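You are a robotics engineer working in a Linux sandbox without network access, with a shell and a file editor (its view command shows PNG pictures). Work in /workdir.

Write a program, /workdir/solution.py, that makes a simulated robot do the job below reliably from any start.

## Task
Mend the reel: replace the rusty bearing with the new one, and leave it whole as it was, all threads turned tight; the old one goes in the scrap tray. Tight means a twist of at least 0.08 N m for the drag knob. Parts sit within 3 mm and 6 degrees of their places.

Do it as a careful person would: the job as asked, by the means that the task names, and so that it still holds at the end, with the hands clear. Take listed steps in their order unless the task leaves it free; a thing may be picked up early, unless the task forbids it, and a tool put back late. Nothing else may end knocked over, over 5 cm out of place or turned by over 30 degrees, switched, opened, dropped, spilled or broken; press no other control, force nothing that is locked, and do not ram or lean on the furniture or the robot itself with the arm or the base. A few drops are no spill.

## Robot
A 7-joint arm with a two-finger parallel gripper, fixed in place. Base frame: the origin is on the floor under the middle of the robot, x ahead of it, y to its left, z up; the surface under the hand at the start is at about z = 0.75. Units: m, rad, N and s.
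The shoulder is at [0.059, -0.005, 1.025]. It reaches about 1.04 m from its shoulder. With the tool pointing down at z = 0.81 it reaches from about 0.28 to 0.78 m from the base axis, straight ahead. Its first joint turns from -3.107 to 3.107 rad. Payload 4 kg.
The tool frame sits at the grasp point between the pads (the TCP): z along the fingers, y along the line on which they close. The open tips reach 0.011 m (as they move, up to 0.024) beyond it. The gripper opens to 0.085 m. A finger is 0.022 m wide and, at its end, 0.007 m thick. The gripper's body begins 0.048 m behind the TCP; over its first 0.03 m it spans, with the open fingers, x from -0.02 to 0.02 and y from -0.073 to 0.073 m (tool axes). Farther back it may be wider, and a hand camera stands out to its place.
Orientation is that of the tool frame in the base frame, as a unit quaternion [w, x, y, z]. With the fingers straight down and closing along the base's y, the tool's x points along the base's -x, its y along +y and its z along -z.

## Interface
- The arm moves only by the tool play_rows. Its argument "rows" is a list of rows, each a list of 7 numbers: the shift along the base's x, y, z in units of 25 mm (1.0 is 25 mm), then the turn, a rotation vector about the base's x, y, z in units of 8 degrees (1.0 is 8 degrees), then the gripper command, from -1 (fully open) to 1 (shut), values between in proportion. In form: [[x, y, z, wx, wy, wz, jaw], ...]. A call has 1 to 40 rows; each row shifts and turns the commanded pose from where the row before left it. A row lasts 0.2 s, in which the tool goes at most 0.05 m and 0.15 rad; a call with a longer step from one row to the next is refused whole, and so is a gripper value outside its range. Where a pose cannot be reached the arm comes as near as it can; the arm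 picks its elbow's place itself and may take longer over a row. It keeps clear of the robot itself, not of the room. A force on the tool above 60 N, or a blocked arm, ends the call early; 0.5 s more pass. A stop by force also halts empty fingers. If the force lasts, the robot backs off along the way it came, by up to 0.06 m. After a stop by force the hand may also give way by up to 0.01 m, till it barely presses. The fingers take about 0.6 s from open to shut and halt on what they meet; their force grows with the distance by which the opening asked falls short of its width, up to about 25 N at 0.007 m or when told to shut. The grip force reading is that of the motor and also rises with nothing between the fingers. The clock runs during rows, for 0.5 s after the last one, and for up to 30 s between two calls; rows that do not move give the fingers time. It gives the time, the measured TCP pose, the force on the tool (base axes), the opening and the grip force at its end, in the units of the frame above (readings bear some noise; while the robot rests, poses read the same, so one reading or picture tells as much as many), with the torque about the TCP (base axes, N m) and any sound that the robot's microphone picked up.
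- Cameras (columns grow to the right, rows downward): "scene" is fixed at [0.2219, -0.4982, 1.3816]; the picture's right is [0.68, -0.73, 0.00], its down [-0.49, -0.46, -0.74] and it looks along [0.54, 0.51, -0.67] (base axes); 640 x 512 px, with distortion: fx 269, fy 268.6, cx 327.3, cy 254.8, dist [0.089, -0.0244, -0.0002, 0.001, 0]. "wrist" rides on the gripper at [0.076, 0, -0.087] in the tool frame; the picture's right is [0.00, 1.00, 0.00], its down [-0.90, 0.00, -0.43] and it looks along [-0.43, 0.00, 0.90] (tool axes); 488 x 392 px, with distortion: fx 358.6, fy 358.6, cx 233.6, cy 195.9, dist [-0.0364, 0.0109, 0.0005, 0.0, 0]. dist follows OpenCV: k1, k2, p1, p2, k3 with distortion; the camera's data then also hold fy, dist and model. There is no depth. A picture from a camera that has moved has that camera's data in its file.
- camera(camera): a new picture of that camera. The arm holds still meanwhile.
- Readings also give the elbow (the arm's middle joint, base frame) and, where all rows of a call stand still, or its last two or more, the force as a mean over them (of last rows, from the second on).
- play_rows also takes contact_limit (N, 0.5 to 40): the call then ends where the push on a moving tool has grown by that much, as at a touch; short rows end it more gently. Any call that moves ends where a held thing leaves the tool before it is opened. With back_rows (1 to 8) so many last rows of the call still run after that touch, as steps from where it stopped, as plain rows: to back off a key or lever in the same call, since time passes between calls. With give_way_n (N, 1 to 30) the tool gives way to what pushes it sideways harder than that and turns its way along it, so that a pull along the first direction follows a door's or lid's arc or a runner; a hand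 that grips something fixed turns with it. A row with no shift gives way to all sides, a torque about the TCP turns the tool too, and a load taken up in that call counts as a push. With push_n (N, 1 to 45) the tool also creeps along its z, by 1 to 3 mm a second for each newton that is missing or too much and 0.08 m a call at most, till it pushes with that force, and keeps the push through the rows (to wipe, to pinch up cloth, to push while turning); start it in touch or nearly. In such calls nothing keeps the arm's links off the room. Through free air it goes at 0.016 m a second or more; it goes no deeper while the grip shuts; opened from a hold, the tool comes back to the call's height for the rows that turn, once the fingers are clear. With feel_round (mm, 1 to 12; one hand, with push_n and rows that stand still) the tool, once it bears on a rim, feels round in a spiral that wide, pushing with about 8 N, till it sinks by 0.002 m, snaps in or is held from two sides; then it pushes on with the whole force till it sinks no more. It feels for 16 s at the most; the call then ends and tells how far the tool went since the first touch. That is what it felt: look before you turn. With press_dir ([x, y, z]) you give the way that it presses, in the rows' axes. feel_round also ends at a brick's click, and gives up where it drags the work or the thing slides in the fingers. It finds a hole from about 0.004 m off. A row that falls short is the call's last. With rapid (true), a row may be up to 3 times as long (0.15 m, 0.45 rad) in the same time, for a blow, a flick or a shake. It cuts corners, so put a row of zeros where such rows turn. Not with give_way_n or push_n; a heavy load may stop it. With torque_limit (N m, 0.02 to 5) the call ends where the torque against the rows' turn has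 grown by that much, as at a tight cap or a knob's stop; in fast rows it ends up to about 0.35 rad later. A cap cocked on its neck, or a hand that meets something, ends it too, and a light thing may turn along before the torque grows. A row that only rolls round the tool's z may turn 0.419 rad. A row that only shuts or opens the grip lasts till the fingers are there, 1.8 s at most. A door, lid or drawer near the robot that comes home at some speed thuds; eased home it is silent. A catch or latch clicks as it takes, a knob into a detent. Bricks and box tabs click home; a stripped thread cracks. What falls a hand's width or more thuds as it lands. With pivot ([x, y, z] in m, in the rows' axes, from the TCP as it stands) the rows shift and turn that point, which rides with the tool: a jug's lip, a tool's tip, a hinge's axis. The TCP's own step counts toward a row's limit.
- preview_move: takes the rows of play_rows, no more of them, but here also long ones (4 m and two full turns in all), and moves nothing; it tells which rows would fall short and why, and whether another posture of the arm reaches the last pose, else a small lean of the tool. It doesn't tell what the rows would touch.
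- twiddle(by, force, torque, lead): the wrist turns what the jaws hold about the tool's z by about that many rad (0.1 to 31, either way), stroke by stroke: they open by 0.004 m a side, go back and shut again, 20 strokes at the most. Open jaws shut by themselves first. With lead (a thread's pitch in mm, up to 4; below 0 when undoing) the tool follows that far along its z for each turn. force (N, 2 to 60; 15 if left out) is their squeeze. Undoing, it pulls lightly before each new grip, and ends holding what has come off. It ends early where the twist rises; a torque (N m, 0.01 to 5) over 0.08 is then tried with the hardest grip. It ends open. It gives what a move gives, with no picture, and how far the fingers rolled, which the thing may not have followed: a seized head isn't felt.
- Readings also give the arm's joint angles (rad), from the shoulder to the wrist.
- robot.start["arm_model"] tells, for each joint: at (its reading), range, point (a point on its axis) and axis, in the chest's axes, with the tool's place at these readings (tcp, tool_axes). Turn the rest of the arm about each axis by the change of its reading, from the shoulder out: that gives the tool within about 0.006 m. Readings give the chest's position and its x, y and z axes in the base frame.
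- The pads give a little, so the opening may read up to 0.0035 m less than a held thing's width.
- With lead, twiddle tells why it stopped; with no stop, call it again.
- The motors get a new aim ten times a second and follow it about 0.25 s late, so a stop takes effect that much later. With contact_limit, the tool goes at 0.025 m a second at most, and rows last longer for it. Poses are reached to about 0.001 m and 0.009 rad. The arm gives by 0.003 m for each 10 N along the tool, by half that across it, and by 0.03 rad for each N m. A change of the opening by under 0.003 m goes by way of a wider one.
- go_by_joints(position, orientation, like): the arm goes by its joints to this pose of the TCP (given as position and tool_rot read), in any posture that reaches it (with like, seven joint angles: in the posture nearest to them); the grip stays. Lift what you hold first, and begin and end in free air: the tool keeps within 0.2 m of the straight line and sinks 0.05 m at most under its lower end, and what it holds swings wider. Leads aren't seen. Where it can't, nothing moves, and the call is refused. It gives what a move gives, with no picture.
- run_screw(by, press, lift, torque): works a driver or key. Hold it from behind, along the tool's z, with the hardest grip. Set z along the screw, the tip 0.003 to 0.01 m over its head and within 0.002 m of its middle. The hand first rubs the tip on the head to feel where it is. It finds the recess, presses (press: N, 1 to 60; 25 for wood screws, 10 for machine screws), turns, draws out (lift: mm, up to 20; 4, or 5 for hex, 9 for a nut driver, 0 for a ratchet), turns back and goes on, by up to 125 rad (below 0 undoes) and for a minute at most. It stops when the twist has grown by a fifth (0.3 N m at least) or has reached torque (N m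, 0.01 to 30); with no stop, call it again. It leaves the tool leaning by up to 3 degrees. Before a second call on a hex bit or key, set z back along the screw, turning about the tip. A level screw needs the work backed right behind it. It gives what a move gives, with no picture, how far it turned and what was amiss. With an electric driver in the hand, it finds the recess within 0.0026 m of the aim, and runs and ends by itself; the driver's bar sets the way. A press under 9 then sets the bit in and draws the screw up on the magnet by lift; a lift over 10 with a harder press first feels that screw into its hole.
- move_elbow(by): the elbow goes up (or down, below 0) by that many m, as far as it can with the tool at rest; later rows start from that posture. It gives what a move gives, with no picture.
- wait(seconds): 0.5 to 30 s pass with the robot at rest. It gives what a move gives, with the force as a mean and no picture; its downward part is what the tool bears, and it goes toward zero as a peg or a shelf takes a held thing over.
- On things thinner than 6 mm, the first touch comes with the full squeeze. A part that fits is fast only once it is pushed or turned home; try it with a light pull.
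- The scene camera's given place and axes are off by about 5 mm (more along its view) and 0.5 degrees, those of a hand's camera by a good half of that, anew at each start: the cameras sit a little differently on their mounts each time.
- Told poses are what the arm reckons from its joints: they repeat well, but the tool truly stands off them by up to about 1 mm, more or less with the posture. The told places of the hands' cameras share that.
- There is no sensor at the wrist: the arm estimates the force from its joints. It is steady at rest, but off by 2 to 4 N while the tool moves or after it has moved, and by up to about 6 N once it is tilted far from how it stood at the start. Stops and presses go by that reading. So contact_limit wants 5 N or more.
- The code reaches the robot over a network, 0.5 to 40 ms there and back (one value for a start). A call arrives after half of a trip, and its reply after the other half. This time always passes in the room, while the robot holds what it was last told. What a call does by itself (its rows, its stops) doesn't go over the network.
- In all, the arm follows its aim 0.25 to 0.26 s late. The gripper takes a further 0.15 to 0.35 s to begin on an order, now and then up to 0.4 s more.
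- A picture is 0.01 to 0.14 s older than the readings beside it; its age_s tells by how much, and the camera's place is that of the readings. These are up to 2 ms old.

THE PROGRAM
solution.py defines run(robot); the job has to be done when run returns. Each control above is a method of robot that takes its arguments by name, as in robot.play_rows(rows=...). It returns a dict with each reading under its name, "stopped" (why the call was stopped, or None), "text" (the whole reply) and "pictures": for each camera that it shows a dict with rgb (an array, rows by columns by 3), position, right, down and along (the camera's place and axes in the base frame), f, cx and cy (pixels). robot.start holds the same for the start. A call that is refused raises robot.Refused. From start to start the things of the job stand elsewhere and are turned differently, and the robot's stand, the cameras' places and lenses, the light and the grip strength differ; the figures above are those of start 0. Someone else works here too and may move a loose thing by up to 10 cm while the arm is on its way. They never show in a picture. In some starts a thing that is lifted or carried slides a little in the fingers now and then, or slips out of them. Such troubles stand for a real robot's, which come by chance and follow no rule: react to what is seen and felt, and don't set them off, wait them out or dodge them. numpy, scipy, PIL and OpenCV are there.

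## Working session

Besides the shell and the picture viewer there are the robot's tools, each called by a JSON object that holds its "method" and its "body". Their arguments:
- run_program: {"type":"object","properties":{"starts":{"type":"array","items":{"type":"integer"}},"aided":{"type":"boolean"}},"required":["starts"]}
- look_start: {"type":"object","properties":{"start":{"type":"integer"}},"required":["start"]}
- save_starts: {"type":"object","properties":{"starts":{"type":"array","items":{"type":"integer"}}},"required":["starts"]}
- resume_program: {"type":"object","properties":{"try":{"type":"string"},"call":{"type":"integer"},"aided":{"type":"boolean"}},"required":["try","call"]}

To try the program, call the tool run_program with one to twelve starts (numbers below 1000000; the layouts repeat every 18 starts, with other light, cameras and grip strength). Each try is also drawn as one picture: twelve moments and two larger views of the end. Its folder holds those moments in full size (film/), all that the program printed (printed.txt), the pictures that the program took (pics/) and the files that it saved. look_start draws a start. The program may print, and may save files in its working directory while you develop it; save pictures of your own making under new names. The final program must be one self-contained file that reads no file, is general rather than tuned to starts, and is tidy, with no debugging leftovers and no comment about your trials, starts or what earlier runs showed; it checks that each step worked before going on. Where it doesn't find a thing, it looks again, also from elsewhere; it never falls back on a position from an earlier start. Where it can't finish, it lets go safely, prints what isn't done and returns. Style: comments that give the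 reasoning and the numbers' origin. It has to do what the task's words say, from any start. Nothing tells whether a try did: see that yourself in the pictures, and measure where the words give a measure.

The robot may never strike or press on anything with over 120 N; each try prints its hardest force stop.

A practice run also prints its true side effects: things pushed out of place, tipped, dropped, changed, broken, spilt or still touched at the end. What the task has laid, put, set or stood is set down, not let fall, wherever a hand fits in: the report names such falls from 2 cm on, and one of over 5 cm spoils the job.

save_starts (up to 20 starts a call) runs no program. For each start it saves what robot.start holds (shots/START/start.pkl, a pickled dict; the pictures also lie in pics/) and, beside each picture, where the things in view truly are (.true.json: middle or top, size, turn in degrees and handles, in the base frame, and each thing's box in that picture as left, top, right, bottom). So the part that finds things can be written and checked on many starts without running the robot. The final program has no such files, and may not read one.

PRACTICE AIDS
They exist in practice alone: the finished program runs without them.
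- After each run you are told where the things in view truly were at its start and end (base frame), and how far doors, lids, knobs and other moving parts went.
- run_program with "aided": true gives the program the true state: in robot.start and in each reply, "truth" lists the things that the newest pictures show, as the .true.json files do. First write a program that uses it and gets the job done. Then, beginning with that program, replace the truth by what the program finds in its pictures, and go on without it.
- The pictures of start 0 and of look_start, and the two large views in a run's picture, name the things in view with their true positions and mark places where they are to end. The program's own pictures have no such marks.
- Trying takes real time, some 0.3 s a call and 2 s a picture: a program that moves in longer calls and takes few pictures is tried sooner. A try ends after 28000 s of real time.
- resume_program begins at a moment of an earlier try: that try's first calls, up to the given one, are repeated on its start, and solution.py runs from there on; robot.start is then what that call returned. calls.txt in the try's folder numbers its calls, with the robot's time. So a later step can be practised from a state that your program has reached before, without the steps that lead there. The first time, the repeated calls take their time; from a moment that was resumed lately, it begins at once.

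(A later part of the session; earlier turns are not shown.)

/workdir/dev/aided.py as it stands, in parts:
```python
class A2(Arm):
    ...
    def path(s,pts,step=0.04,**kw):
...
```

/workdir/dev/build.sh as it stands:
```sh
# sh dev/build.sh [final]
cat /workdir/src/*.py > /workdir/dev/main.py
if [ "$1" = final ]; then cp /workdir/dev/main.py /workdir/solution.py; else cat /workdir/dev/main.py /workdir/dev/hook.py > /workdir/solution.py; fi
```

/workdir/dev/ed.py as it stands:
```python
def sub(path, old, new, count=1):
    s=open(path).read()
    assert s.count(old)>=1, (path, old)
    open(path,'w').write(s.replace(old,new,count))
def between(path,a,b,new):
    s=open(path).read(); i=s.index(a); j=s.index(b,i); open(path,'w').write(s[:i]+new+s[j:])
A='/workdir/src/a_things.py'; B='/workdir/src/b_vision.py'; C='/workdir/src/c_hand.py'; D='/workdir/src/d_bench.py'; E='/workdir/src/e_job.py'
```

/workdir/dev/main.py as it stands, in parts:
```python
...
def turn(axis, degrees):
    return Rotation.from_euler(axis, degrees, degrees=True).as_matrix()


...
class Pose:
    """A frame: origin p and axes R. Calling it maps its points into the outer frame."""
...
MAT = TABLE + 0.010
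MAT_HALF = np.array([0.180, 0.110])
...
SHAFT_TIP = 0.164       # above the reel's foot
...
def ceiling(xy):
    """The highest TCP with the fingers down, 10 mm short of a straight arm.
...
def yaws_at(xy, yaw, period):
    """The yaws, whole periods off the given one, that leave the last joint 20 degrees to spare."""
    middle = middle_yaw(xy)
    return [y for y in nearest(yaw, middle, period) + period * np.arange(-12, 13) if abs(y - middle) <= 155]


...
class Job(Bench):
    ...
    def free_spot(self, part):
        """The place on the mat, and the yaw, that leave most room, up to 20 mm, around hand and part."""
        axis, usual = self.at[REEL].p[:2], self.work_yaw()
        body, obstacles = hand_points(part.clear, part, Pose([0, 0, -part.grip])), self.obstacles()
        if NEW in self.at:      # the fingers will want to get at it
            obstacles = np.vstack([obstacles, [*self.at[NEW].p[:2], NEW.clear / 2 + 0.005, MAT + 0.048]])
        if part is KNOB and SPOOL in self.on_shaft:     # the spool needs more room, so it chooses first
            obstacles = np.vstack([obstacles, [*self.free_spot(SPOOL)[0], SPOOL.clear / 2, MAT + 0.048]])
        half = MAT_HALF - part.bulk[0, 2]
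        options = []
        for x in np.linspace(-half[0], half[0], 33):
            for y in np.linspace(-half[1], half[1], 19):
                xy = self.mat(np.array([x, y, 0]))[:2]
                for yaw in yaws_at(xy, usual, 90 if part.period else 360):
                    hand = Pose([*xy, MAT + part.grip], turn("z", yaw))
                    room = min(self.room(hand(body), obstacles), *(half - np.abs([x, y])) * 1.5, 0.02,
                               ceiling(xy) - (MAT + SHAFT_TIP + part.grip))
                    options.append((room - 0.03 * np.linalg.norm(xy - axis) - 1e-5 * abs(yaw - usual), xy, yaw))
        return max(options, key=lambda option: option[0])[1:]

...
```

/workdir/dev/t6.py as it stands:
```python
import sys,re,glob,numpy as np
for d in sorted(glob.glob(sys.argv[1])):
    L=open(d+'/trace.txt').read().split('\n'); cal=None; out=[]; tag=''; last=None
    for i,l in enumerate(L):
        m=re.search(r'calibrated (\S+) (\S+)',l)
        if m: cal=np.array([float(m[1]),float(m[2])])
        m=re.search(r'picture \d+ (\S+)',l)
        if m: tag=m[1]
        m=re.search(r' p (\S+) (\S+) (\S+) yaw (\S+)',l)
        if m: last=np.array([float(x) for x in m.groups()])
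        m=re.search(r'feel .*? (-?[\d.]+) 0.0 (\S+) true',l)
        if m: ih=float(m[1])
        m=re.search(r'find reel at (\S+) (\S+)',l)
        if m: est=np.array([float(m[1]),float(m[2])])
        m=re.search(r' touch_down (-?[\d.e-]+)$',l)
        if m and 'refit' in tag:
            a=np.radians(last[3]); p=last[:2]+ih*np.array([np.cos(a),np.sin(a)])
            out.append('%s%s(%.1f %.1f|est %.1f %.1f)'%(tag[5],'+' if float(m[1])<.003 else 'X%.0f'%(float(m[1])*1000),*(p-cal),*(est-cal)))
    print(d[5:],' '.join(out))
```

View /workdir/dev/m1.png

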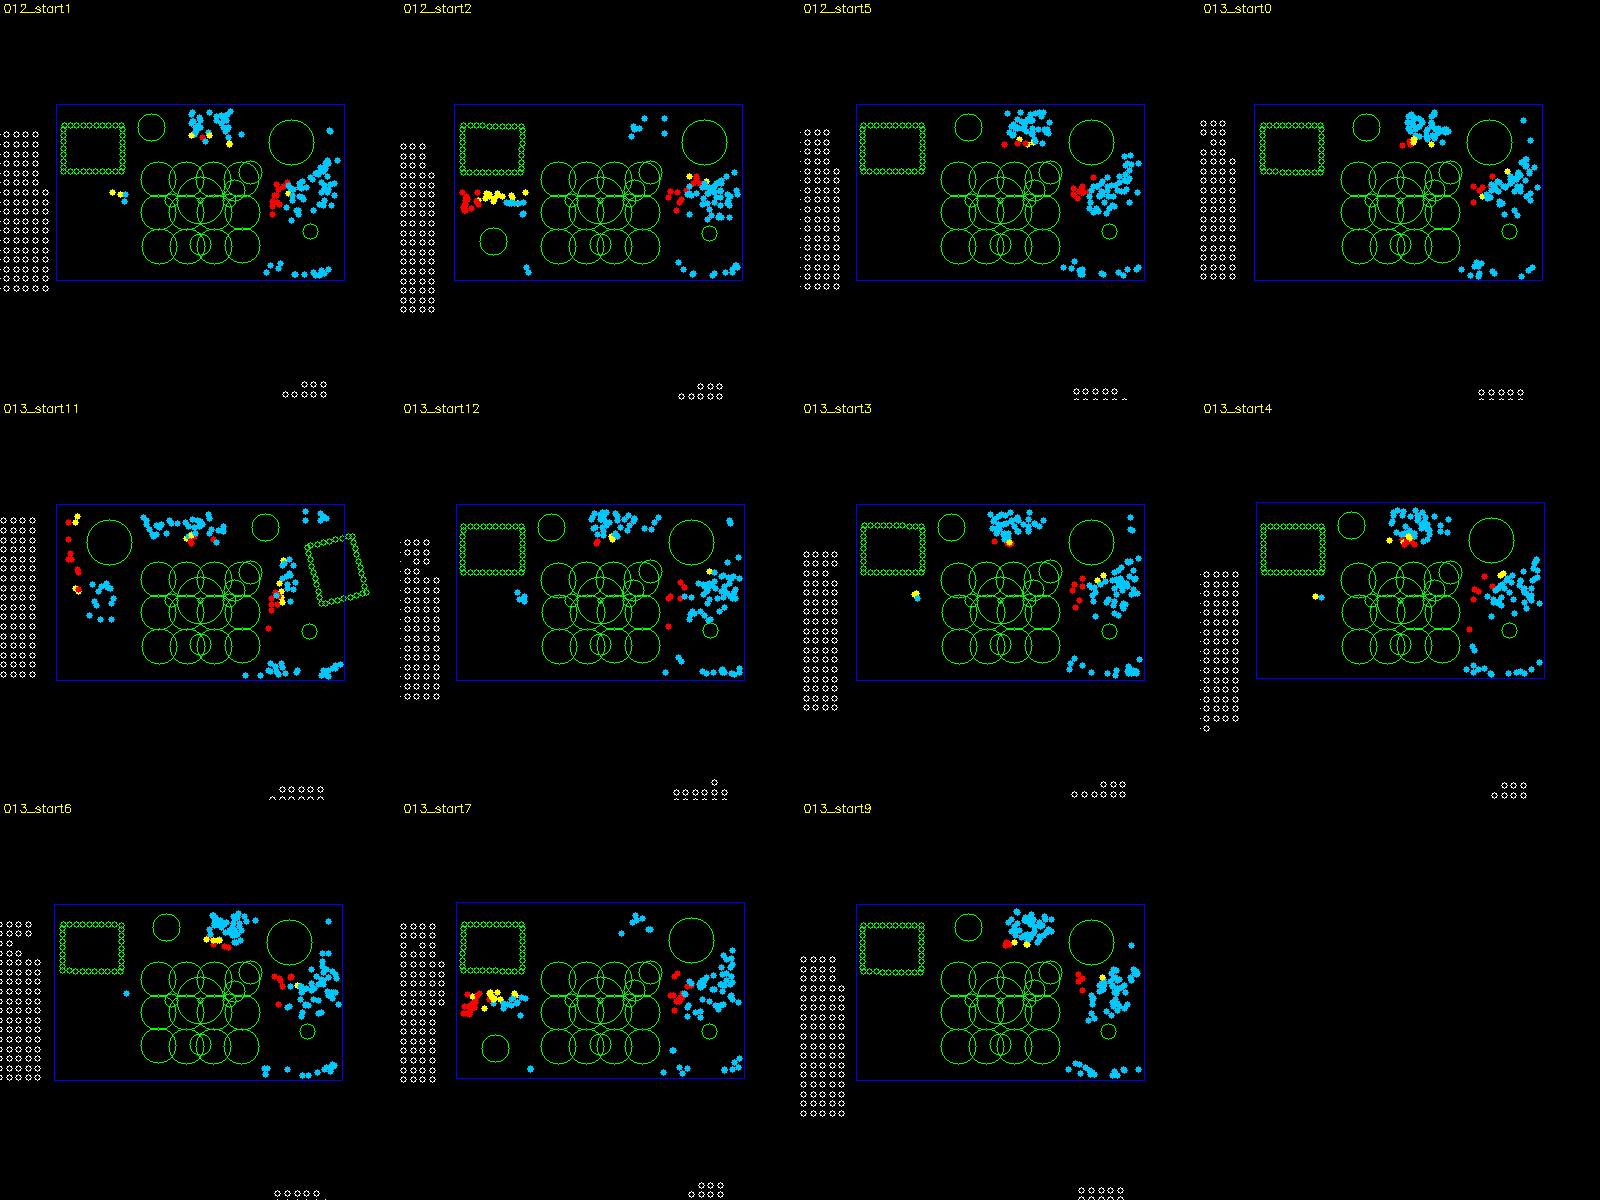

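```bash
cd /workdir && cat > /tmp/e.py <<'E'
import sys; sys.path.insert(0,'dev')
from ed import *
sub(E,'''        half = MAT_HALF - part.bulk[0, 2]
''','''        # It may get moved, and the hand could not fetch it from close under anything tall.
        obstacles = np.vstack([obstacles, self.tall * [1, 1, 0, 0] + [0, 0, 0.11, MAT + 0.01]])
        half = MAT_HALF - part.bulk[0, 2]
''')
E
python3 /tmp/e.py && sh dev/build.sh && python3 dev/t5.py 2>&1 | cut -c1-120
```

```text
012_start1 | -91.8 -60.7 yaw 270 room 8 4.4s | -73.0 113.3 yaw 270 room 18 1.0s grip yaws [270, 270, 270] tray -0:-0/-3/
012_start2 | -91.8 -42.5 yaw 0 room 11 3.9s | -73.0 130.1 yaw 270 room 32 0.8s grip yaws [270, 270, 0] tray -0:4/10/12 9
012_start5 | -91.8 -40.5 yaw -0 room 10 4.0s | -73.0 113.3 yaw 270 room 18 1.0s grip yaws [270, 270, 0] tray -0:-2/5/6 9
013_start0 | -91.8 -42.5 yaw 0 room 11 3.4s | -73.0 111.2 yaw 270 room 17 0.7s grip yaws [270, 270, 0] tray -0:2/-0/5 90
013_start11 | -91.8  81.0 yaw 180 room 17 3.8s | -82.0 -66.1 yaw 270 room 4 0.8s grip yaws [300, 255, 180] tray 104:34/3
013_start12 | -91.8 -60.7 yaw 271 room 9 3.9s | -73.0 113.3 yaw 271 room 18 0.8s grip yaws [271, 271, 271] tray -0:-1/6/
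013_start3 | -91.8 -60.7 yaw 271 room 9 4.3s | -73.0 113.3 yaw 271 room 18 0.9s grip yaws [271, 271, 271] tray -0:0/-3/2
013_start4 | -93.8 -60.7 yaw 271 room 10 3.9s | -75.0 113.3 yaw 271 room 20 0.9s grip yaws [271, 271, 271] tray 0:8/8/9 
013_start6 | -91.8 -42.5 yaw -0 room 11 4.6s | -73.0 111.3 yaw 270 room 17 0.9s grip yaws [270, 270, 0] tray -1:-3/2/-2 
013_start7 | -93.8 -60.8 yaw 270 room 10 3.7s | -75.0 113.2 yaw 270 room 20 0.9s grip yaws [270, 270, 270] tray -1:-1/-1
013_start9 | -91.8 -40.5 yaw 0 room 10 4.0s | -73.0 113.2 yaw 270 room 18 1.0s grip yaws [270, 270, 0] tray -0:4/2/7 90:
```

```bash
cd /workdir && cat > /tmp/e.py <<'E'
import sys; sys.path.insert(0,'dev')
from ed import *
sub(E,'''        # It may get moved, and the hand could not fetch it from close under anything tall.
        obstacles = np.vstack([obstacles, self.tall * [1, 1, 0, 0] + [0, 0, 0.11, MAT + 0.01]])
''','')
between(E,'                for yaw in yaws_at(xy, usual, 90 if','        return max(options, key=lambda option: option[0])','''                # Shun the leaflet, under which the hand could not fetch a part that gets moved.
                cost = 0.15 * (0.15 - np.linalg.norm(self.tall[:, :2] - xy, axis=1).min(initial=0.15))
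                cost += 0.03 * np.linalg.norm(xy - axis)
                for yaw in yaws_at(xy, usual, 90 if part.period else 360):
                    hand = Pose([*xy, MAT + part.grip], turn("z", yaw))
                    room = min(self.room(hand(body), obstacles), *(half - np.abs([x, y])) * 1.5, 0.02,
                               ceiling(xy) - (MAT + SHAFT_TIP + part.grip))
                    options.append((room - cost - 1e-5 * abs(yaw - usual), xy, yaw))
''')
E
python3 /tmp/e.py && sh dev/build.sh && python3 dev/t5.py 2>&1 | cut -c1-100
```

```text
012_start1 | -91.8 -40.5 yaw 0 room 10 2.7s | -73.0 113.3 yaw 270 room 18 0.6s grip yaws [270, 270, 
012_start2 | -91.8 -42.5 yaw 0 room 11 2.2s | -73.0 130.1 yaw 270 room 32 0.5s grip yaws [270, 270, 
012_start5 | -91.8 -40.5 yaw -0 room 10 2.5s | -73.0 113.3 yaw 270 room 18 0.5s grip yaws [270, 270,
013_start0 | -91.8 -42.5 yaw 0 room 11 2.0s | -73.0 111.2 yaw 270 room 17 0.4s grip yaws [270, 270, 
013_start11 | -91.8  81.0 yaw 180 room 17 1.8s | -73.0 -113.3 yaw 270 room 26 0.4s grip yaws [300, 2
013_start12 | -91.8 -60.7 yaw 271 room 9 1.8s | -73.0 113.3 yaw 271 room 18 0.4s grip yaws [271, 271
013_start3 | -91.8 -60.7 yaw 271 room 9 2.0s | -73.0 113.3 yaw 271 room 18 0.5s grip yaws [271, 271,
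013_start4 | -93.8 -60.7 yaw 271 room 10 2.6s | -75.0 113.3 yaw 271 room 20 0.6s grip yaws [271, 271
013_start6 | -91.8 -42.5 yaw -0 room 11 2.7s | -73.0 111.3 yaw 270 room 17 0.6s grip yaws [270, 270,
013_start7 | -93.8 -40.5 yaw -0 room 12 2.5s | -75.0 113.2 yaw 270 room 20 0.6s grip yaws [270, 270,
013_start9 | -91.8 -40.5 yaw 0 room 10 2.3s | -73.0 113.2 yaw 270 room 18 0.5s grip yaws [270, 270, 
```

{"method": "run_program", "body": {"starts": [100,101,102,103,104,105,106,107,108,109,110,111], "aided": true}}

```text
start 100: the program ran to its end; ended at 271 s after 141 calls; force stops 0; side effects: none; picture: runs/018_start100/film.png
truly, at the start (base frame, m): new bearing middle [0.66, -0.185, 0.771], turned -90.0 degrees; reel spool middle [0.625, -0.32, 0.89], turned -90.0 degrees; drag knob middle [0.625, -0.32, 0.927], turned -90.0 degrees; scrap tray top [0.56, -0.455, 0.764], turned -90.0 degrees
truly, at the end (base frame, m): reel spool middle [0.624, -0.32, 0.89], turned -90.0 degrees; drag knob middle [0.539, -0.289, 0.773], turned -132.0 degrees; rusty bearing middle [0.561, -0.453, 0.767], turned -91.0 degrees; scrap tray top [0.56, -0.455, 0.764], turned -90.0 degrees; fishing reel middle [0.639, -0.316, 0.842], turned -90.0 degrees; reel work board middle [0.615, -0.32, 0.761], turned -90.0 degrees; scrap tray middle [0.56, -0.455, 0.768], turned -90.0 degrees; scale hook middle [0.781, -0.333, 0.757], turned to -0.1 degrees (shut -100.0, open 100.0)
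truly, parts that move: scale hook turns from -100 (shut) to 100 (open) degrees: -0.1 at the start, -0.1 to -0.1 on the way, -0.1 at the end; battery lid turns from 0 (shut) to 120 (open) degrees: -0 at the start, -0 to -0 on the way, -0 at the end; scale power button slides from 0 (shut) to 2 (open) mm: -0 at the start, -0 to -0 on the way, -0 at the end; scale zero button slides from 0 (shut) to 2 (open) mm: -0 at the start, -0 to -0 on the way, -0 at the end; scale unit button slides from 0 (shut) to 2 (open) mm: -0 at the start, -0 to -0 on the way, -0 at the end; load stem slides from -1 (shut) to 6 (open) mm: -0 at the start, -0 to -0 on the way, -0 at the end; battery lid catch turns from 0 (shut) to 30 (open) degrees: -0 at the start, -0 to -0 on the way, -0 at the end; scale ring turns from -100 (shut) to 100 (open) degrees: 15.1 at the start, 15.1 to 15.1 on the way, 15.1 at the end
134 255.0 TRUE MOVE drag knob [0.531, -0.38, 0.773] [0.539, -0.289, 0.773] -132.0 0
139 260.3 RAISED Failed there is no free way to the next place move:drag/fetch:drag/reach_for:drag/approach:drag/travel
Stopped, because there is no free way to the next place. Not done: screw the drag knob tight.
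141 270.6 end, cpu 11

start 101: the program ran to its end; ended at 415 s after 183 calls; force stops 0; side effects: none; picture: runs/018_start101/film.png
truly, at the start (base frame, m): new bearing middle [0.71, -0.135, 0.771], turned -90.0 degrees; reel spool middle [0.675, -0.27, 0.89], turned -90.0 degrees; drag knob middle [0.675, -0.27, 0.927], turned -90.0 degrees; scrap tray top [0.635, -0.099, 0.764], turned -166.0 degrees
truly, at the end (base frame, m): reel spool middle [0.676, -0.27, 0.89], turned -90.0 degrees; drag knob middle [0.676, -0.27, 0.927], turned -90.0 degrees; rusty bearing middle [0.635, -0.099, 0.767], turned -76.0 degrees; scrap tray top [0.635, -0.099, 0.764], turned -166.0 degrees; fishing reel middle [0.69, -0.267, 0.842], turned -90.0 degrees; reel work board middle [0.665, -0.27, 0.761], turned -90.0 degrees; scrap tray middle [0.635, -0.099, 0.768], turned -166.0 degrees; scale hook middle [0.831, -0.283, 0.757], turned to -0.1 degrees (shut -100.0, open 100.0)
truly, parts that move: scale hook turns from -100 (shut) to 100 (open) degrees: -0.1 at the start, -0.1 to -0.1 on the way, -0.1 at the end; battery lid turns from 0 (shut) to 120 (open) degrees: -0 at the start, -0 to -0 on the way, -0 at the end; scale power button slides from 0 (shut) to 2 (open) mm: -0 at the start, -0 to -0 on the way, -0 at the end; scale zero button slides from 0 (shut) to 2 (open) mm: -0 at the start, -0 to -0 on the way, -0 at the end; scale unit button slides from 0 (shut) to 2 (open) mm: -0 at the start, -0 to -0 on the way, -0 at the end; scale ring turns from -100 (shut) to 100 (open) degrees: 15.1 at the start, 15.1 to 15.1 on the way, 15.1 at the end; load stem slides from -1 (shut) to 6 (open) mm: -0 at the start, -0 to -0 on the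 way, -0 at the end; battery lid catch turns from 0 (shut) to 30 (open) degrees: -0 at the start, -0 to -0 on the way, -0 at the end
The reel is mended, and the rusty bearing lies in the tray.
183 414.6 end, cpu 10

start 102: the program ran to its end; ended at 428 s after 191 calls; force stops 0; side effects: none; picture: runs/018_start102/film.png
truly, at the start (base frame, m): new bearing middle [0.66, -0.235, 0.771], turned -90.0 degrees; reel spool middle [0.625, -0.37, 0.89], turned -90.0 degrees; drag knob middle [0.625, -0.37, 0.927], turned -90.0 degrees; scrap tray top [0.56, -0.505, 0.764], turned -90.0 degrees
truly, at the end (base frame, m): reel spool middle [0.625, -0.37, 0.89], turned -90.0 degrees; drag knob middle [0.625, -0.37, 0.927], turned -90.0 degrees; rusty bearing middle [0.56, -0.505, 0.767], turned -91.0 degrees; scrap tray top [0.56, -0.505, 0.764], turned -90.0 degrees; fishing reel middle [0.639, -0.367, 0.842], turned -90.0 degrees; reel work board middle [0.615, -0.37, 0.761], turned -90.0 degrees; scrap tray middle [0.56, -0.505, 0.768], turned -90.0 degrees; scale hook middle [0.781, -0.383, 0.757], turned to -0.1 degrees (shut -100.0, open 100.0)
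truly, parts that move: scale hook turns from -100 (shut) to 100 (open) degrees: -0.1 at the start, -0.1 to -0.1 on the way, -0.1 at the end; battery lid turns from 0 (shut) to 120 (open) degrees: -0 at the start, -0 to -0 on the way, -0 at the end; scale power button slides from 0 (shut) to 2 (open) mm: -0 at the start, -0 to -0 on the way, -0 at the end; scale zero button slides from 0 (shut) to 2 (open) mm: -0 at the start, -0 to -0 on the way, -0 at the end; scale unit button slides from 0 (shut) to 2 (open) mm: -0 at the start, -0 to -0 on the way, -0 at the end; scale ring turns from -100 (shut) to 100 (open) degrees: 15.1 at the start, 15.1 to 15.1 on the way, 15.1 at the end; load stem slides from -1 (shut) to 6 (open) mm: -0 at the start, -0 to -0 on the way, -0 at the end; battery lid catch turns from 0 (shut) to 30 (open) degrees: -0 at the start, -0 to -0 on the way, -0 at the end
130 263.3 TRUE MOVE drag knob [0.604, -0.218, 0.773] [0.55, -0.256, 0.773] 169.0 0
The reel is mended, and the rusty bearing lies in the tray.
191 428.0 end, cpu 12

start 103: the program ran to its end; ended at 430 s after 189 calls; force stops 0; side effects: none; picture: runs/018_start103/film.png
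truly, at the start (base frame, m): new bearing middle [0.66, -0.235, 0.771], turned -90.0 degrees; reel spool middle [0.625, -0.37, 0.89], turned -90.0 degrees; drag knob middle [0.625, -0.37, 0.927], turned -90.0 degrees; scrap tray top [0.56, -0.505, 0.764], turned -90.0 degrees
truly, at the end (base frame, m): reel spool middle [0.626, -0.37, 0.89], turned -90.0 degrees; drag knob middle [0.626, -0.37, 0.927], turned -90.0 degrees; rusty bearing middle [0.561, -0.502, 0.767], turned -90.0 degrees; scrap tray top [0.561, -0.505, 0.764], turned -90.0 degrees; fishing reel middle [0.64, -0.366, 0.842], turned -90.0 degrees; reel work board middle [0.615, -0.37, 0.761], turned -90.0 degrees; scrap tray middle [0.561, -0.505, 0.768], turned -90.0 degrees; scale hook middle [0.781, -0.383, 0.757], turned to -0.1 degrees (shut -100.0, open 100.0)
truly, parts that move: scale hook turns from -100 (shut) to 100 (open) degrees: -0.1 at the start, -0.1 to -0.1 on the way, -0.1 at the end; battery lid turns from 0 (shut) to 120 (open) degrees: -0 at the start, -0 to -0 on the way, -0 at the end; scale power button slides from 0 (shut) to 2 (open) mm: -0 at the start, -0 to -0 on the way, -0 at the end; scale zero button slides from 0 (shut) to 2 (open) mm: -0 at the start, -0 to -0 on the way, -0 at the end; scale unit button slides from 0 (shut) to 2 (open) mm: -0 at the start, -0 to -0 on the way, -0 at the end; scale ring turns from -100 (shut) to 100 (open) degrees: 15.1 at the start, 15.1 to 15.1 on the way, 15.1 at the end; load stem slides from -1 (shut) to 6 (open) mm: -0 at the start, -0 to -0 on the way, -0 at the end; battery lid catch turns from 0 (shut) to 30 (open) degrees: -0 at the start, -0 to -0 on the way, -0 at the end
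 68 165.3 feel drag knob 0.2 0.0 -42.8 true ('-0.1 -0.6 -39.9', 0)
123 255.6 feel spool -0.7 0.0 -48.2 true ('-0.1 -0.1 -47.5', 1)
The reel is mended, and the rusty bearing lies in the tray.
189 430.0 end, cpu 11

start 104: the program ran to its end; ended at 419 s after 183 calls; force stops 0; side effects: none; picture: runs/018_start104/film.png
truly, at the start (base frame, m): new bearing middle [0.66, -0.185, 0.771], turned -90.0 degrees; reel spool middle [0.625, -0.32, 0.89], turned -90.0 degrees; drag knob middle [0.625, -0.32, 0.927], turned -90.0 degrees; scrap tray top [0.56, -0.455, 0.764], turned -90.0 degrees
truly, at the end (base frame, m): reel spool middle [0.625, -0.32, 0.89], turned -90.0 degrees; drag knob middle [0.625, -0.32, 0.927], turned -90.0 degrees; rusty bearing middle [0.56, -0.454, 0.767], turned -90.0 degrees; scrap tray top [0.56, -0.455, 0.764], turned -90.0 degrees; fishing reel middle [0.639, -0.317, 0.842], turned -90.0 degrees; reel work board middle [0.615, -0.32, 0.761], turned -90.0 degrees; scrap tray middle [0.56, -0.455, 0.768], turned -90.0 degrees; scale hook middle [0.781, -0.333, 0.757], turned to -0.1 degrees (shut -100.0, open 100.0)
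truly, parts that move: scale hook turns from -100 (shut) to 100 (open) degrees: -0.1 at the start, -0.1 to -0.1 on the way, -0.1 at the end; battery lid turns from 0 (shut) to 120 (open) degrees: -0 at the start, -0 to -0 on the way, -0 at the end; scale power button slides from 0 (shut) to 2 (open) mm: -0 at the start, -0 to -0 on the way, -0 at the end; scale zero button slides from 0 (shut) to 2 (open) mm: -0 at the start, -0 to -0 on the way, -0 at the end; scale unit button slides from 0 (shut) to 2 (open) mm: -0 at the start, -0 to -0 on the way, -0 at the end; scale ring turns from -100 (shut) to 100 (open) degrees: 15.1 at the start, 15.1 to 15.1 on the way, 15.1 at the end; load stem slides from -1 (shut) to 6 (open) mm: -0 at the start, -0 to -0 on the way, -0 at the end; battery lid catch turns from 0 (shut) to 30 (open) degrees: -0 at the start, -0 to -0 on the way, -0 at the end
The reel is mended, and the rusty bearing lies in the tray.
183 418.7 end, cpu 11

start 105: the program ran to its end; ended at 395 s after 183 calls; force stops 0; side effects: none; picture: runs/018_start105/film.png
truly, at the start (base frame, m): new bearing middle [0.66, -0.135, 0.771], turned -90.0 degrees; reel spool middle [0.625, -0.27, 0.89], turned -90.0 degrees; drag knob middle [0.625, -0.27, 0.927], turned -90.0 degrees; scrap tray top [0.56, -0.405, 0.764], turned -90.0 degrees
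truly, at the end (base frame, m): reel spool middle [0.626, -0.27, 0.89], turned -90.0 degrees; drag knob middle [0.625, -0.27, 0.927], turned -90.0 degrees; rusty bearing middle [0.561, -0.406, 0.767], turned -90.0 degrees; scrap tray top [0.56, -0.405, 0.764], turned -90.0 degrees; fishing reel middle [0.639, -0.267, 0.842], turned -90.0 degrees; reel work board middle [0.615, -0.27, 0.761], turned -90.0 degrees; scrap tray middle [0.56, -0.405, 0.768], turned -90.0 degrees; scale hook middle [0.781, -0.283, 0.757], turned to -0.1 degrees (shut -100.0, open 100.0)
truly, parts that move: scale hook turns from -100 (shut) to 100 (open) degrees: -0.1 at the start, -0.1 to -0.1 on the way, -0.1 at the end; battery lid turns from 0 (shut) to 120 (open) degrees: -0 at the start, -0 to -0 on the way, -0 at the end; scale zero button slides from 0 (shut) to 2 (open) mm: -0 at the start, -0 to -0 on the way, -0 at the end; scale power button slides from 0 (shut) to 2 (open) mm: -0 at the start, -0 to -0 on the way, -0 at the end; scale unit button slides from 0 (shut) to 2 (open) mm: -0 at the start, -0 to -0 on the way, -0 at the end; scale ring turns from -100 (shut) to 100 (open) degrees: 15.1 at the start, 15.1 to 15.1 on the way, 15.1 at the end; load stem slides from -1 (shut) to 6 (open) mm: -0 at the start, -0 to -0 on the way, -0 at the end; battery lid catch turns from 0 (shut) to 30 (open) degrees: -0 at the start, -0 to -0 on the way, -0 at the end
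The reel is mended, and the rusty bearing lies in the tray.
183 395.1 end, cpu 11

start 106: the program ran to its end; ended at 377 s after 184 calls; force stops 0; side effects: none; picture: runs/018_start106/film.png
truly, at the start (base frame, m): new bearing middle [0.56, -0.185, 0.771], turned -90.0 degrees; reel spool middle [0.525, -0.32, 0.89], turned -90.0 degrees; drag knob middle [0.525, -0.32, 0.927], turned -90.0 degrees; scrap tray top [0.46, -0.455, 0.764], turned -90.0 degrees; scrap tray middle [0.46, -0.455, 0.768], turned -90.0 degrees; fishing reel middle [0.539, -0.317, 0.842], turned -90.0 degrees; reel work board middle [0.515, -0.32, 0.761], turned -90.0 degrees
truly, at the end (base frame, m): reel spool middle [0.524, -0.32, 0.89], turned -90.0 degrees; drag knob middle [0.524, -0.32, 0.927], turned -90.0 degrees; rusty bearing middle [0.459, -0.454, 0.767], turned -90.0 degrees; scrap tray top [0.459, -0.455, 0.764], turned -90.0 degrees; fishing reel middle [0.538, -0.316, 0.842], turned -90.0 degrees; reel work board middle [0.514, -0.32, 0.761], turned -90.0 degrees; scrap tray middle [0.459, -0.455, 0.768], turned -90.0 degrees; scale hook middle [0.681, -0.333, 0.757], turned to -0.1 degrees (shut -100.0, open 100.0)
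truly, parts that move: scale hook turns from -100 (shut) to 100 (open) degrees: -0.1 at the start, -0.1 to -0.1 on the way, -0.1 at the end; battery lid turns from 0 (shut) to 120 (open) degrees: -0 at the start, -0 to -0 on the way, -0 at the end; scale power button slides from 0 (shut) to 2 (open) mm: -0 at the start, -0 to -0 on the way, -0 at the end; scale zero button slides from 0 (shut) to 2 (open) mm: -0 at the start, -0 to -0 on the way, -0 at the end; scale unit button slides from 0 (shut) to 2 (open) mm: -0 at the start, -0 to -0 on the way, -0 at the end; scale ring turns from -100 (shut) to 100 (open) degrees: 15.1 at the start, 15.1 to 15.1 on the way, 15.1 at the end; load stem slides from -1 (shut) to 6 (open) mm: -0 at the start, -0 to -0 on the way, -0 at the end; battery lid catch turns from 0 (shut) to 30 (open) degrees: -0 at the start, -0 to -0 on the way, -0 at the end
The reel is mended, and the rusty bearing lies in the tray.
184 377.2 end, cpu 12

start 107: the program ran to its end; ended at 422 s after 187 calls; force stops 0; side effects: none; picture: runs/018_start107/film.png
truly, at the start (base frame, m): new bearing middle [0.66, -0.185, 0.771], turned -90.0 degrees; reel spool middle [0.625, -0.32, 0.89], turned -90.0 degrees; drag knob middle [0.625, -0.32, 0.927], turned -90.0 degrees; scrap tray top [0.56, -0.455, 0.764], turned -90.0 degrees
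truly, at the end (base frame, m): reel spool middle [0.624, -0.32, 0.89], turned -90.0 degrees; drag knob middle [0.625, -0.319, 0.927], turned 98.0 degrees; rusty bearing middle [0.559, -0.453, 0.767], turned -90.0 degrees; scrap tray top [0.56, -0.455, 0.764], turned -90.0 degrees; fishing reel middle [0.639, -0.316, 0.842], turned -90.0 degrees; reel work board middle [0.615, -0.32, 0.761], turned -90.0 degrees; scrap tray middle [0.56, -0.455, 0.768], turned -90.0 degrees; scale hook middle [0.781, -0.333, 0.757], turned to -0.1 degrees (shut -100.0, open 100.0)
truly, parts that move: scale hook turns from -100 (shut) to 100 (open) degrees: -0.1 at the start, -0.1 to -0.1 on the way, -0.1 at the end; battery lid turns from 0 (shut) to 120 (open) degrees: -0 at the start, -0 to -0 on the way, -0 at the end; scale power button slides from 0 (shut) to 2 (open) mm: -0 at the start, -0 to -0 on the way, -0 at the end; scale zero button slides from 0 (shut) to 2 (open) mm: -0 at the start, -0 to -0 on the way, -0 at the end; scale unit button slides from 0 (shut) to 2 (open) mm: -0 at the start, -0 to -0 on the way, -0 at the end; scale ring turns from -100 (shut) to 100 (open) degrees: 15.1 at the start, 15.1 to 15.1 on the way, 15.1 at the end; load stem slides from -1 (shut) to 6 (open) mm: -0 at the start, -0 to -0 on the way, -0 at the end; battery lid catch turns from 0 (shut) to 30 (open) degrees: -0 at the start, -0 to -0 on the way, -0 at the end
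The reel is mended, and the rusty bearing lies in the tray.
187 421.7 end, cpu 11

start 108: the program ran to its end; ended at 408 s after 186 calls; force stops 0; side effects: none; picture: runs/018_start108/film.png
truly, at the start (base frame, m): new bearing middle [0.66, -0.135, 0.771], turned -90.0 degrees; reel spool middle [0.625, -0.27, 0.89], turned -90.0 degrees; drag knob middle [0.625, -0.27, 0.927], turned -90.0 degrees; scrap tray top [0.56, -0.405, 0.764], turned -90.0 degrees
truly, at the end (base frame, m): reel spool middle [0.624, -0.27, 0.89], turned -89.0 degrees; drag knob middle [0.624, -0.27, 0.927], turned -90.0 degrees; rusty bearing middle [0.558, -0.404, 0.767], turned -89.0 degrees; scrap tray top [0.558, -0.405, 0.764], turned -90.0 degrees; fishing reel middle [0.638, -0.267, 0.842], turned -90.0 degrees; reel work board middle [0.615, -0.27, 0.761], turned -90.0 degrees; scrap tray middle [0.558, -0.405, 0.768], turned -90.0 degrees; scale hook middle [0.781, -0.283, 0.757], turned to -0.1 degrees (shut -100.0, open 100.0)
truly, parts that move: scale hook turns from -100 (shut) to 100 (open) degrees: -0.1 at the start, -0.1 to -0.1 on the way, -0.1 at the end; battery lid turns from 0 (shut) to 120 (open) degrees: -0 at the start, -0 to -0 on the way, -0 at the end; scale power button slides from 0 (shut) to 2 (open) mm: -0 at the start, -0 to -0 on the way, -0 at the end; scale zero button slides from 0 (shut) to 2 (open) mm: -0 at the start, -0 to -0 on the way, -0 at the end; scale unit button slides from 0 (shut) to 2 (open) mm: -0 at the start, -0 to -0 on the way, -0 at the end; scale ring turns from -100 (shut) to 100 (open) degrees: 15.1 at the start, 15.1 to 15.1 on the way, 15.1 at the end; load stem slides from -1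 (shut) to 6 (open) mm: -0 at the start, -0 to -0 on the way, -0 at the end; battery lid catch turns from 0 (shut) to 30 (open) degrees: -0 at the start, -0 to -0 on the way, -0 at the end
 80 182.6 feel spool -0.4 0.0 -45.7 true ('-0.6 0.4 -46.3', 1)
The reel is mended, and the rusty bearing lies in the tray.
186 407.7 end, cpu 10

start 109: the program ran to its end; ended at 409 s after 183 calls; force stops 0; side effects: none; picture: runs/018_start109/film.png
truly, at the start (base frame, m): new bearing middle [0.61, -0.235, 0.771], turned -90.0 degrees; reel spool middle [0.575, -0.37, 0.89], turned -90.0 degrees; drag knob middle [0.575, -0.37, 0.927], turned -90.0 degrees; scrap tray top [0.51, -0.505, 0.764], turned -90.0 degrees
truly, at the end (base frame, m): reel spool middle [0.574, -0.37, 0.89], turned -90.0 degrees; drag knob middle [0.575, -0.37, 0.927], turned -90.0 degrees; rusty bearing middle [0.51, -0.504, 0.767], turned -90.0 degrees; scrap tray top [0.51, -0.505, 0.764], turned -90.0 degrees; fishing reel middle [0.589, -0.367, 0.842], turned -90.0 degrees; reel work board middle [0.565, -0.37, 0.761], turned -90.0 degrees; scrap tray middle [0.51, -0.505, 0.768], turned -90.0 degrees; scale hook middle [0.731, -0.383, 0.757], turned to -0.1 degrees (shut -100.0, open 100.0)
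truly, parts that move: scale hook turns from -100 (shut) to 100 (open) degrees: -0.1 at the start, -0.1 to -0.1 on the way, -0.1 at the end; battery lid turns from 0 (shut) to 120 (open) degrees: -0 at the start, -0 to -0 on the way, -0 at the end; scale power button slides from 0 (shut) to 2 (open) mm: -0 at the start, -0 to -0 on the way, -0 at the end; scale zero button slides from 0 (shut) to 2 (open) mm: -0 at the start, -0 to -0 on the way, -0 at the end; scale unit button slides from 0 (shut) to 2 (open) mm: -0 at the start, -0 to -0 on the way, -0 at the end; scale ring turns from -100 (shut) to 100 (open) degrees: 15.1 at the start, 15.1 to 15.1 on the way, 15.1 at the end; load stem slides from -1 (shut) to 6 (open) mm: -0 at the start, -0 to -0 on the way, -0 at the end; battery lid catch turns from 0 (shut) to 30 (open) degrees: -0 at the start, -0 to -0 on the way, -0 at the end
The reel is mended, and the rusty bearing lies in the tray.
183 409.4 end, cpu 11

start 110: the program ran to its end; ended at 390 s after 192 calls; force stops 0; side effects: none; picture: runs/018_start110/film.png
truly, at the start (base frame, m): new bearing middle [0.51, -0.135, 0.771], turned -90.0 degrees; reel spool middle [0.475, -0.27, 0.89], turned -90.0 degrees; drag knob middle [0.475, -0.27, 0.927], turned -90.0 degrees; scrap tray top [0.41, -0.405, 0.764], turned -90.0 degrees; scrap tray middle [0.41, -0.405, 0.768], turned -90.0 degrees; fishing reel middle [0.489, -0.267, 0.842], turned -90.0 degrees; reel work board middle [0.465, -0.27, 0.761], turned -90.0 degrees
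truly, at the end (base frame, m): reel spool middle [0.476, -0.27, 0.89], turned -90.0 degrees; drag knob middle [0.476, -0.27, 0.927], turned -91.0 degrees; rusty bearing middle [0.411, -0.404, 0.767], turned -90.0 degrees; scrap tray top [0.411, -0.405, 0.764], turned -90.0 degrees; fishing reel middle [0.49, -0.266, 0.842], turned -90.0 degrees; reel work board middle [0.466, -0.27, 0.761], turned -90.0 degrees; scrap tray middle [0.411, -0.405, 0.768], turned -90.0 degrees; scale hook middle [0.631, -0.283, 0.757], turned to -0.1 degrees (shut -100.0, open 100.0)
truly, parts that move: scale hook turns from -100 (shut) to 100 (open) degrees: -0.1 at the start, -0.1 to -0.1 on the way, -0.1 at the end; battery lid turns from 0 (shut) to 120 (open) degrees: -0 at the start, -0 to -0 on the way, -0 at the end; scale power button slides from 0 (shut) to 2 (open) mm: -0 at the start, -0 to -0 on the way, -0 at the end; scale zero button slides from 0 (shut) to 2 (open) mm: -0 at the start, -0 to -0 on the way, -0 at the end; scale unit button slides from 0 (shut) to 2 (open) mm: -0 at the start, -0 to -0 on the way, -0 at the end; scale ring turns from -100 (shut) to 100 (open) degrees: 15.1 at the start, 15.1 to 15.1 on the way, 15.1 at the end; load stem slides from -1 (shut) to 6 (open) mm: -0 at the start, -0 to -0 on the way, -0 at the end; battery lid catch turns from 0 (shut) to 30 (open) degrees: -0 at the start, -0 to -0 on the way, -0 at the end
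The reel is mended, and the rusty bearing lies in the tray.
192 390.2 end, cpu 10

start 111: the program ran to its end; ended at 378 s after 184 calls; force stops 0; side effects: none; picture: runs/018_start111/film.png
truly, at the start (base frame, m): new bearing middle [0.56, -0.235, 0.771], turned -90.0 degrees; reel spool middle [0.525, -0.37, 0.89], turned -90.0 degrees; drag knob middle [0.525, -0.37, 0.927], turned -90.0 degrees; scrap tray top [0.46, -0.505, 0.764], turned -90.0 degrees; fishing reel middle [0.539, -0.366, 0.842], turned -90.0 degrees; reel work board middle [0.515, -0.37, 0.761], turned -90.0 degrees
truly, at the end (base frame, m): reel spool middle [0.524, -0.37, 0.89], turned -90.0 degrees; drag knob middle [0.525, -0.369, 0.927], turned -90.0 degrees; rusty bearing middle [0.458, -0.503, 0.767], turned -90.0 degrees; scrap tray top [0.459, -0.504, 0.764], turned -90.0 degrees; fishing reel middle [0.539, -0.366, 0.842], turned -90.0 degrees; reel work board middle [0.515, -0.37, 0.761], turned -90.0 degrees; scrap tray middle [0.459, -0.504, 0.768], turned -90.0 degrees; scale hook middle [0.681, -0.383, 0.757], turned to -0.1 degrees (shut -100.0, open 100.0); battery lid middle [0.75, -0.384, 0.778], turned to -0.0 degrees (shut 0.0, open 120.0)
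truly, parts that move: scale hook turns from -100 (shut) to 100 (open) degrees: -0.1 at the start, -0.1 to -0.1 on the way, -0.1 at the end; battery lid turns from 0 (shut) to 120 (open) degrees: -0 at the start, -0 to -0 on the way, -0 at the end; scale power button slides from 0 (shut) to 2 (open) mm: -0 at the start, -0 to -0 on the way, -0 at the end; scale zero button slides from 0 (shut) to 2 (open) mm: -0 at the start, -0 to -0 on the way, -0 at the end; scale unit button slides from 0 (shut) to 2 (open) mm: -0 at the start, -0 to -0 on the way, -0 at the end; scale ring turns from -100 (shut) to 100 (open) degrees: 15.1 at the start, 15.1 to 15.1 on the way, 15.1 at the end; load stem slides from -1 (shut) to 6 (open) mm: -0 at the start, -0 to -0 on the way, -0 at the end; battery lid catch turns from 0 (shut) to 30 (open) degrees: -0 at the start, -0 to -0 on the way, -0 at the end
The reel is mended, and the rusty bearing lies in the tray.
184 378.2 end, cpu 11
```

```bash
cd /workdir
grep -A14 "TRUE MOVE" runs/018_start100/trace.txt | cut -c1-210; python3 dev/t6.py 'runs/018*'; echo; awk '/catch_thread True/{f=1} f' runs/018_start107/trace.txt | grep " wind \|find\|picture" | cut -c1-170 | tail -12;  grep -n "find drag\|comes_free [TF]\|catch_thread [TF]" runs/018_start107/trace.txt | cut -c1-150 | sed -n '1,4p;14,30p'
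```

```text
134 255.0 TRUE MOVE drag knob [0.531, -0.38, 0.773] [0.539, -0.289, 0.773] -132.0 0
134 255.0 find drag knob not found true ([0.539, -0.289, 0.773], -132.0, 0) cpu 0.2
135 256.8    reach_for:drag play_rows 5  p 530.0 -379.4 869.2 yaw 270.1 q7 109 F -0.3 0.4 -0.9 Tz -0.15 o 0.0481 
136 257.9    travel play_rows 3  p 529.6 -379.7 868.5 yaw 270.1 q7 109 F -0.1 0.6 -1.0 Tz -0.05 o 0.0481 
137 257.9 picture 30 move:drag/fetch:drag/reach_for:drag/approach:drag
137 257.9 find drag knob not found true ([0.539, -0.289, 0.773], -132.0, 0) cpu 0.4
138 260.3    travel play_rows 7  p 530.1 -378.7 999.7 yaw 270.2 q7 114 F -0.1 0.2 -0.9 Tz -0.02 o 0.0481 
139 260.3 picture 31 move:drag/fetch:drag/reach_for:drag/approach:drag/search:drag
139 260.3 find drag knob at 591.5 -643.0 762.5 yaw 93.5 err 52.5 -354.0 2.5 true ([0.539, -0.289, 0.773], -132.0, 0) cpu 0.6
139 260.3 RAISED Failed there is no free way to the next place move:drag/fetch:drag/reach_for:drag/approach:drag/travel
140 262.1    withdraw play_rows 2  p 529.6 -379.0 1000.1 yaw 269.8 q7 114 F 0.3 -1.2 -0.6 Tz 0.08 o 0.0521 
141 270.6    travel play_rows 40  p 537.4 -270.5 1100.4 yaw 0.8 q7 -148 F -0.4 0.1 -1.1 Tz 0.14 o 0.0521 
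141 270.6 end, cpu 11
018_start100 n+(0.2 0.2|est 0.0 0.0) s+(-0.1 -0.5|est 0.0 0.0)
018_start101 n+(-0.5 0.2|est 0.0 0.0) s+(0.0 -0.2|est 0.0 0.0) d+(0.0 0.6|est 0.0 0.0)
018_start102 n+(-0.2 0.0|est 0.0 0.0) s+(-0.4 -0.3|est 0.0 0.0) d+(-0.1 0.3|est 0.0 0.0)
018_start103 nX15(-0.1 0.9|est 0.0 0.0) n+(-0.3 0.7|est 0.0 0.0) s+(0.2 -0.1|est 0.0 0.0) d+(-0.1 1.0|est 0.0 0.0)
018_start104 n+(-0.3 0.3|est 0.0 0.0) s+(-0.1 0.5|est 0.0 0.0) d+(-0.0 0.2|est 0.0 0.0)
018_start105 n+(-0.5 -1.0|est 0.0 0.0) s+(-0.2 -1.1|est 0.0 0.0) d+(-0.1 -0.5|est 0.0 0.0)
018_start106 n+(0.0 -0.1|est 0.0 0.0) s+(-0.2 -0.2|est 0.0 0.0) d+(-0.2 -0.1|est 0.0 0.0)
018_start107 n+(0.3 0.2|est 0.0 0.0) s+(-0.1 0.1|est 0.0 0.0) d+(0.2 0.1|est 0.0 0.0)
018_start108 n+(0.0 -0.4|est 0.0 0.0) s+(0.1 0.0|est 0.0 0.0) d+(0.2 0.1|est 0.0 0.0)
018_start109 n+(-0.3 -0.3|est 0.0 0.0) s+(0.2 0.1|est 0.0 0.0) d+(0.1 0.0|est 0.0 0.0)
018_start110 nX47(0.3 1.2|est 0.0 0.0) n+(-0.1 -0.7|est 0.0 0.0) s+(-0.0 -0.0|est 0.0 0.0) d+(0.1 0.0|est 0.0 0.0)
018_start111 n+(0.1 -0.4|est 0.0 0.0) s+(-0.2 -0.4|est 0.0 0.0) d+(0.5 -0.8|est 0.0 0.0)

159 341.5    wind play_rows 8  p 625.5 -317.8 955.4 yaw 89.8 q7 -45 F -1.9 -0.5 3.1 Tz -0.03 o 0.01 
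162 350.7    wind play_rows 8  p 625.5 -318.4 955.7 yaw 89.7 q7 -46 F -2.0 -0.2 -0.4 Tz 0.05 o 0.01 
165 359.8    wind play_rows 8  p 625.8 -318.2 954.8 yaw 89.8 q7 -46 F -1.7 0.4 -0.4 Tz -0.05 o 0.01 
168 368.6    wind play_rows 8  p 625.8 -317.8 954.5 yaw 89.7 q7 -46 F -3.2 1.9 0.7 Tz -0.14 o 0.01 
171 378.1    wind play_rows 8  p 625.6 -317.5 954.5 yaw 89.7 q7 -46 F -1.2 1.3 -2.5 Tz -0.07 o 0.01 
174 387.2    wind play_rows 8  p 625.7 -317.7 954.1 yaw 89.7 q7 -46 F -0.5 -1.5 -0.5 Tz 0.15 o 0.01 
177 395.9    wind play_rows 8  p 625.7 -317.7 952.8 yaw 109.7 q7 -25 F -1.0 -0.2 1.4 Tz 0.09 o 0.01 
180 405.9    wind play_rows 40 {'torque_limit': 0.25} p 625.9 -316.7 953.7 yaw 280.3 q7 115 F 1.4 3.6 -1.1 Tz 0.01 o 0.01 stopped in row 11: the torque grew by the amount
183 410.1    wind play_rows 40 {'torque_limit': 0.25} p 625.9 -316.7 953.6 yaw 277.9 q7 112 F 1.1 3.6 -0.4 Tz -0.07 o 0.01 stopped in row 4: the torque grew by the amount
185 412.1 picture 32 move:drag/refit/let_go:drag
185 412.1 find reel at 625.7 -317.3 760.0 yaw 0.2 true ([0.639, -0.316, 0.842], -90.0, 0) cpu 0.1
185 412.1 find drag knob at 625.7 -317.3 914.0 yaw -81.9 on shaft err 0.7 1.7 0.0 true ([0.625, -0.319, 0.927], 98.0, 0) cpu 0.1
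19: 12  25.1 find drag knob at 625.7 -317.3 914.0 yaw 90.0 on shaft err 0.7 2.7 0.0 true ([0.625, -0.32, 0.927], -90.0, 0) cpu 0.6
23: 14  28.8 find drag knob at 625.7 -317.3 914.0 yaw 90.1 on shaft err 0.7 2.7 0.0 true ([0.625, -0.32, 0.927], -90.0, 0) cpu 0.1
30: 20  43.4 comes_free False
35: 24  53.4 comes_free False
85: 64 152.7 comes_free False
91: 69 164.2 comes_free True
102: 76 176.3 find drag knob at 605.7 -165.1 760.0 yaw -179.9 err 0.7 2.9 0.0 true ([0.605, -0.168, 0.773], 0.0, 0) cpu 0.0
187:131 270.2 find drag knob at 605.3 -165.3 760.0 yaw -179.8 err 0.3 2.7 0.0 true ([0.605, -0.168, 0.773], 0.0, 0) cpu 0.0
191:134 275.3 find drag knob at 605.9 -165.1 760.0 yaw -179.8 err 0.9 2.9 0.0 true ([0.605, -0.168, 0.773], 0.0, 0) cpu 0.0
206:144 291.4 comes_free False
207:144 291.4 catch_thread True
250:185 412.1 find drag knob at 625.7 -317.3 914.0 yaw -81.9 on shaft err 0.7 1.7 0.0 true ([0.625, -0.319, 0.927], 98.0, 0) cpu 0.1
```

```bash
cd /workdir && for d in runs/01[568]*; do echo -n "${d#runs/}: "; grep "torque_limit" $d/trace.txt | sed 's/.* yaw \([0-9.]*\) q7 \([-0-9]*\) F .* Tz \([-0-9.]*\) o \([0-9.]*\) \(.*\)/\1 T\3 o\4 \5/; s/stopped in row \([0-9]*\).*/r\1/' | tr '\n' '|'; echo; done; grep -n "" runs/018_start107/trace.txt | sed -n '238,250p' | cut -c1-190
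```

```text
015_start0: 277.1 T0.14 o0.0099 r23|276.9 T0.18 o0.0099 r4|
015_start12: 277.4 T0.18 o0.0101 r23|263.2 T0.51 o0.0158 r19|259.0 T0.55 o0.018 r9|259.7 T0.63 o0.0176 r3|
015_start17: 277.2 T-0.04 o0.0101 r23|277.2 T0.0 o0.0101 r4|
016_start1: 
016_start11: 252.4 T0.09 o0.0099 r40|252.4 T0.15 o0.0099 r3|
016_start2: 268.5 T0.06 o0.0099 r24|268.5 T0.01 o0.0099 r3|
016_start3: 268.6 T0.01 o0.0101 r24|268.5 T0.07 o0.0101 r2|
016_start4: 283.4 T0.13 o0.01 r8|269.5 T0.22 o0.01 r17|269.5 T0.11 o0.01 r2|
016_start5: 269.8 T0.12 o0.0099 r22|269.8 T0.16 o0.0099 r2|
016_start6: 269.5 T0.08 o0.0099 r22|269.4 T0.06 o0.0099 r2|
016_start7: 
016_start8: 269.6 T0.09 o0.0099 r23|269.6 T0.0 o0.0099 r3|
016_start9: 269.2 T0.23 o0.0101 r24|269.4 T0.14 o0.0101 r2|
018_start100: 
018_start101: 269.4 T-0.07 o0.01 r23|269.4 T-0.1 o0.01 r3|
018_start102: 269.7 T0.11 o0.01 r22|269.7 T0.12 o0.01 r3|
018_start103: 274.5 T0.04 o0.0099 r17|269.2 T0.23 o0.0105 r8|269.4 T0.13 o0.0099 r2|
018_start104: 269.6 T0.1 o0.0099 r23|269.6 T0.15 o0.0099 r3|
018_start105: 269.7 T0.04 o0.0099 r22|269.5 T0.05 o0.0099 r3|
018_start106: 269.4 T0.2 o0.0099 r24|269.4 T0.11 o0.0099 r2|
018_start107: 280.3 T0.01 o0.01 r11|277.9 T-0.07 o0.01 r4|
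018_start108: 282.1 T0.32 o0.01 r9|269.0 T0.21 o0.0104 r16|269.3 T0.22 o0.01 r3|
018_start109: 269.4 T0.17 o0.01 r23|269.4 T0.13 o0.01 r3|
018_start110: 274.0 T0.07 o0.0101 r18|268.7 T0.13 o0.0101 r8|268.7 T0.16 o0.0101 r2|
018_start111: 271.1 T0.04 o0.0099 r20|269.4 T0.07 o0.0099 r4|
238:175 391.5    take_wing play_rows 10  p 625.6 -316.9 953.5 yaw 270.2 q7 104 F -0.3 1.3 0.2 Tz 0.08 o 0.048 
239:176 393.0    close_on:drag play_rows 2  p 626.1 -316.9 953.8 yaw 269.8 q7 104 F -1.3 1.9 0.6 Tz 0.1 o 0.01 
240:177 395.9    wind play_rows 8  p 625.7 -317.7 952.8 yaw 109.7 q7 -25 F -1.0 -0.2 1.4 Tz 0.09 o 0.01 
241:178 400.0    take_wing play_rows 10  p 625.7 -316.7 953.9 yaw 290.2 q7 124 F -0.3 2.7 -1.0 Tz 0.05 o 0.048 
242:179 401.5    close_on:drag play_rows 2  p 625.8 -316.8 953.7 yaw 290.0 q7 124 F 0.8 1.5 -0.7 Tz 0.0 o 0.01 
243:180 405.9    wind play_rows 40 {'torque_limit': 0.25} p 625.9 -316.7 953.7 yaw 280.3 q7 115 F 1.4 3.6 -1.1 Tz 0.01 o 0.01 stopped in row 11: the torque grew by the amount asked; the comm
244:181 407.4    take_wing play_rows 3  p 625.9 -316.7 953.7 yaw 280.3 q7 115 F 1.1 3.3 -1.1 Tz 0.06 o 0.048 
245:182 408.7    close_on:drag play_rows 1  p 625.9 -316.7 953.7 yaw 280.3 q7 115 F 1.2 3.5 -1.2 Tz 0.02 o 0.01 
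246:183 410.1    wind play_rows 40 {'torque_limit': 0.25} p 625.9 -316.7 953.6 yaw 277.9 q7 112 F 1.1 3.6 -0.4 Tz -0.07 o 0.01 stopped in row 4: the torque grew by the amount asked; the comm
247:184 412.1    let_go:drag play_rows 5  p 626.2 -316.4 1013.5 yaw 278.0 q7 117 F -0.8 2.3 -0.1 Tz -0.06 o 0.048 
248:185 412.1 picture 32 move:drag/refit/let_go:drag
249:185 412.1 find reel at 625.7 -317.3 760.0 yaw 0.2 true ([0.639, -0.316, 0.842], -90.0, 0) cpu 0.1
250:185 412.1 find drag knob at 625.7 -317.3 914.0 yaw -81.9 on shaft err 0.7 1.7 0.0 true ([0.625, -0.319, 0.927], 98.0, 0) cpu 0.1
```

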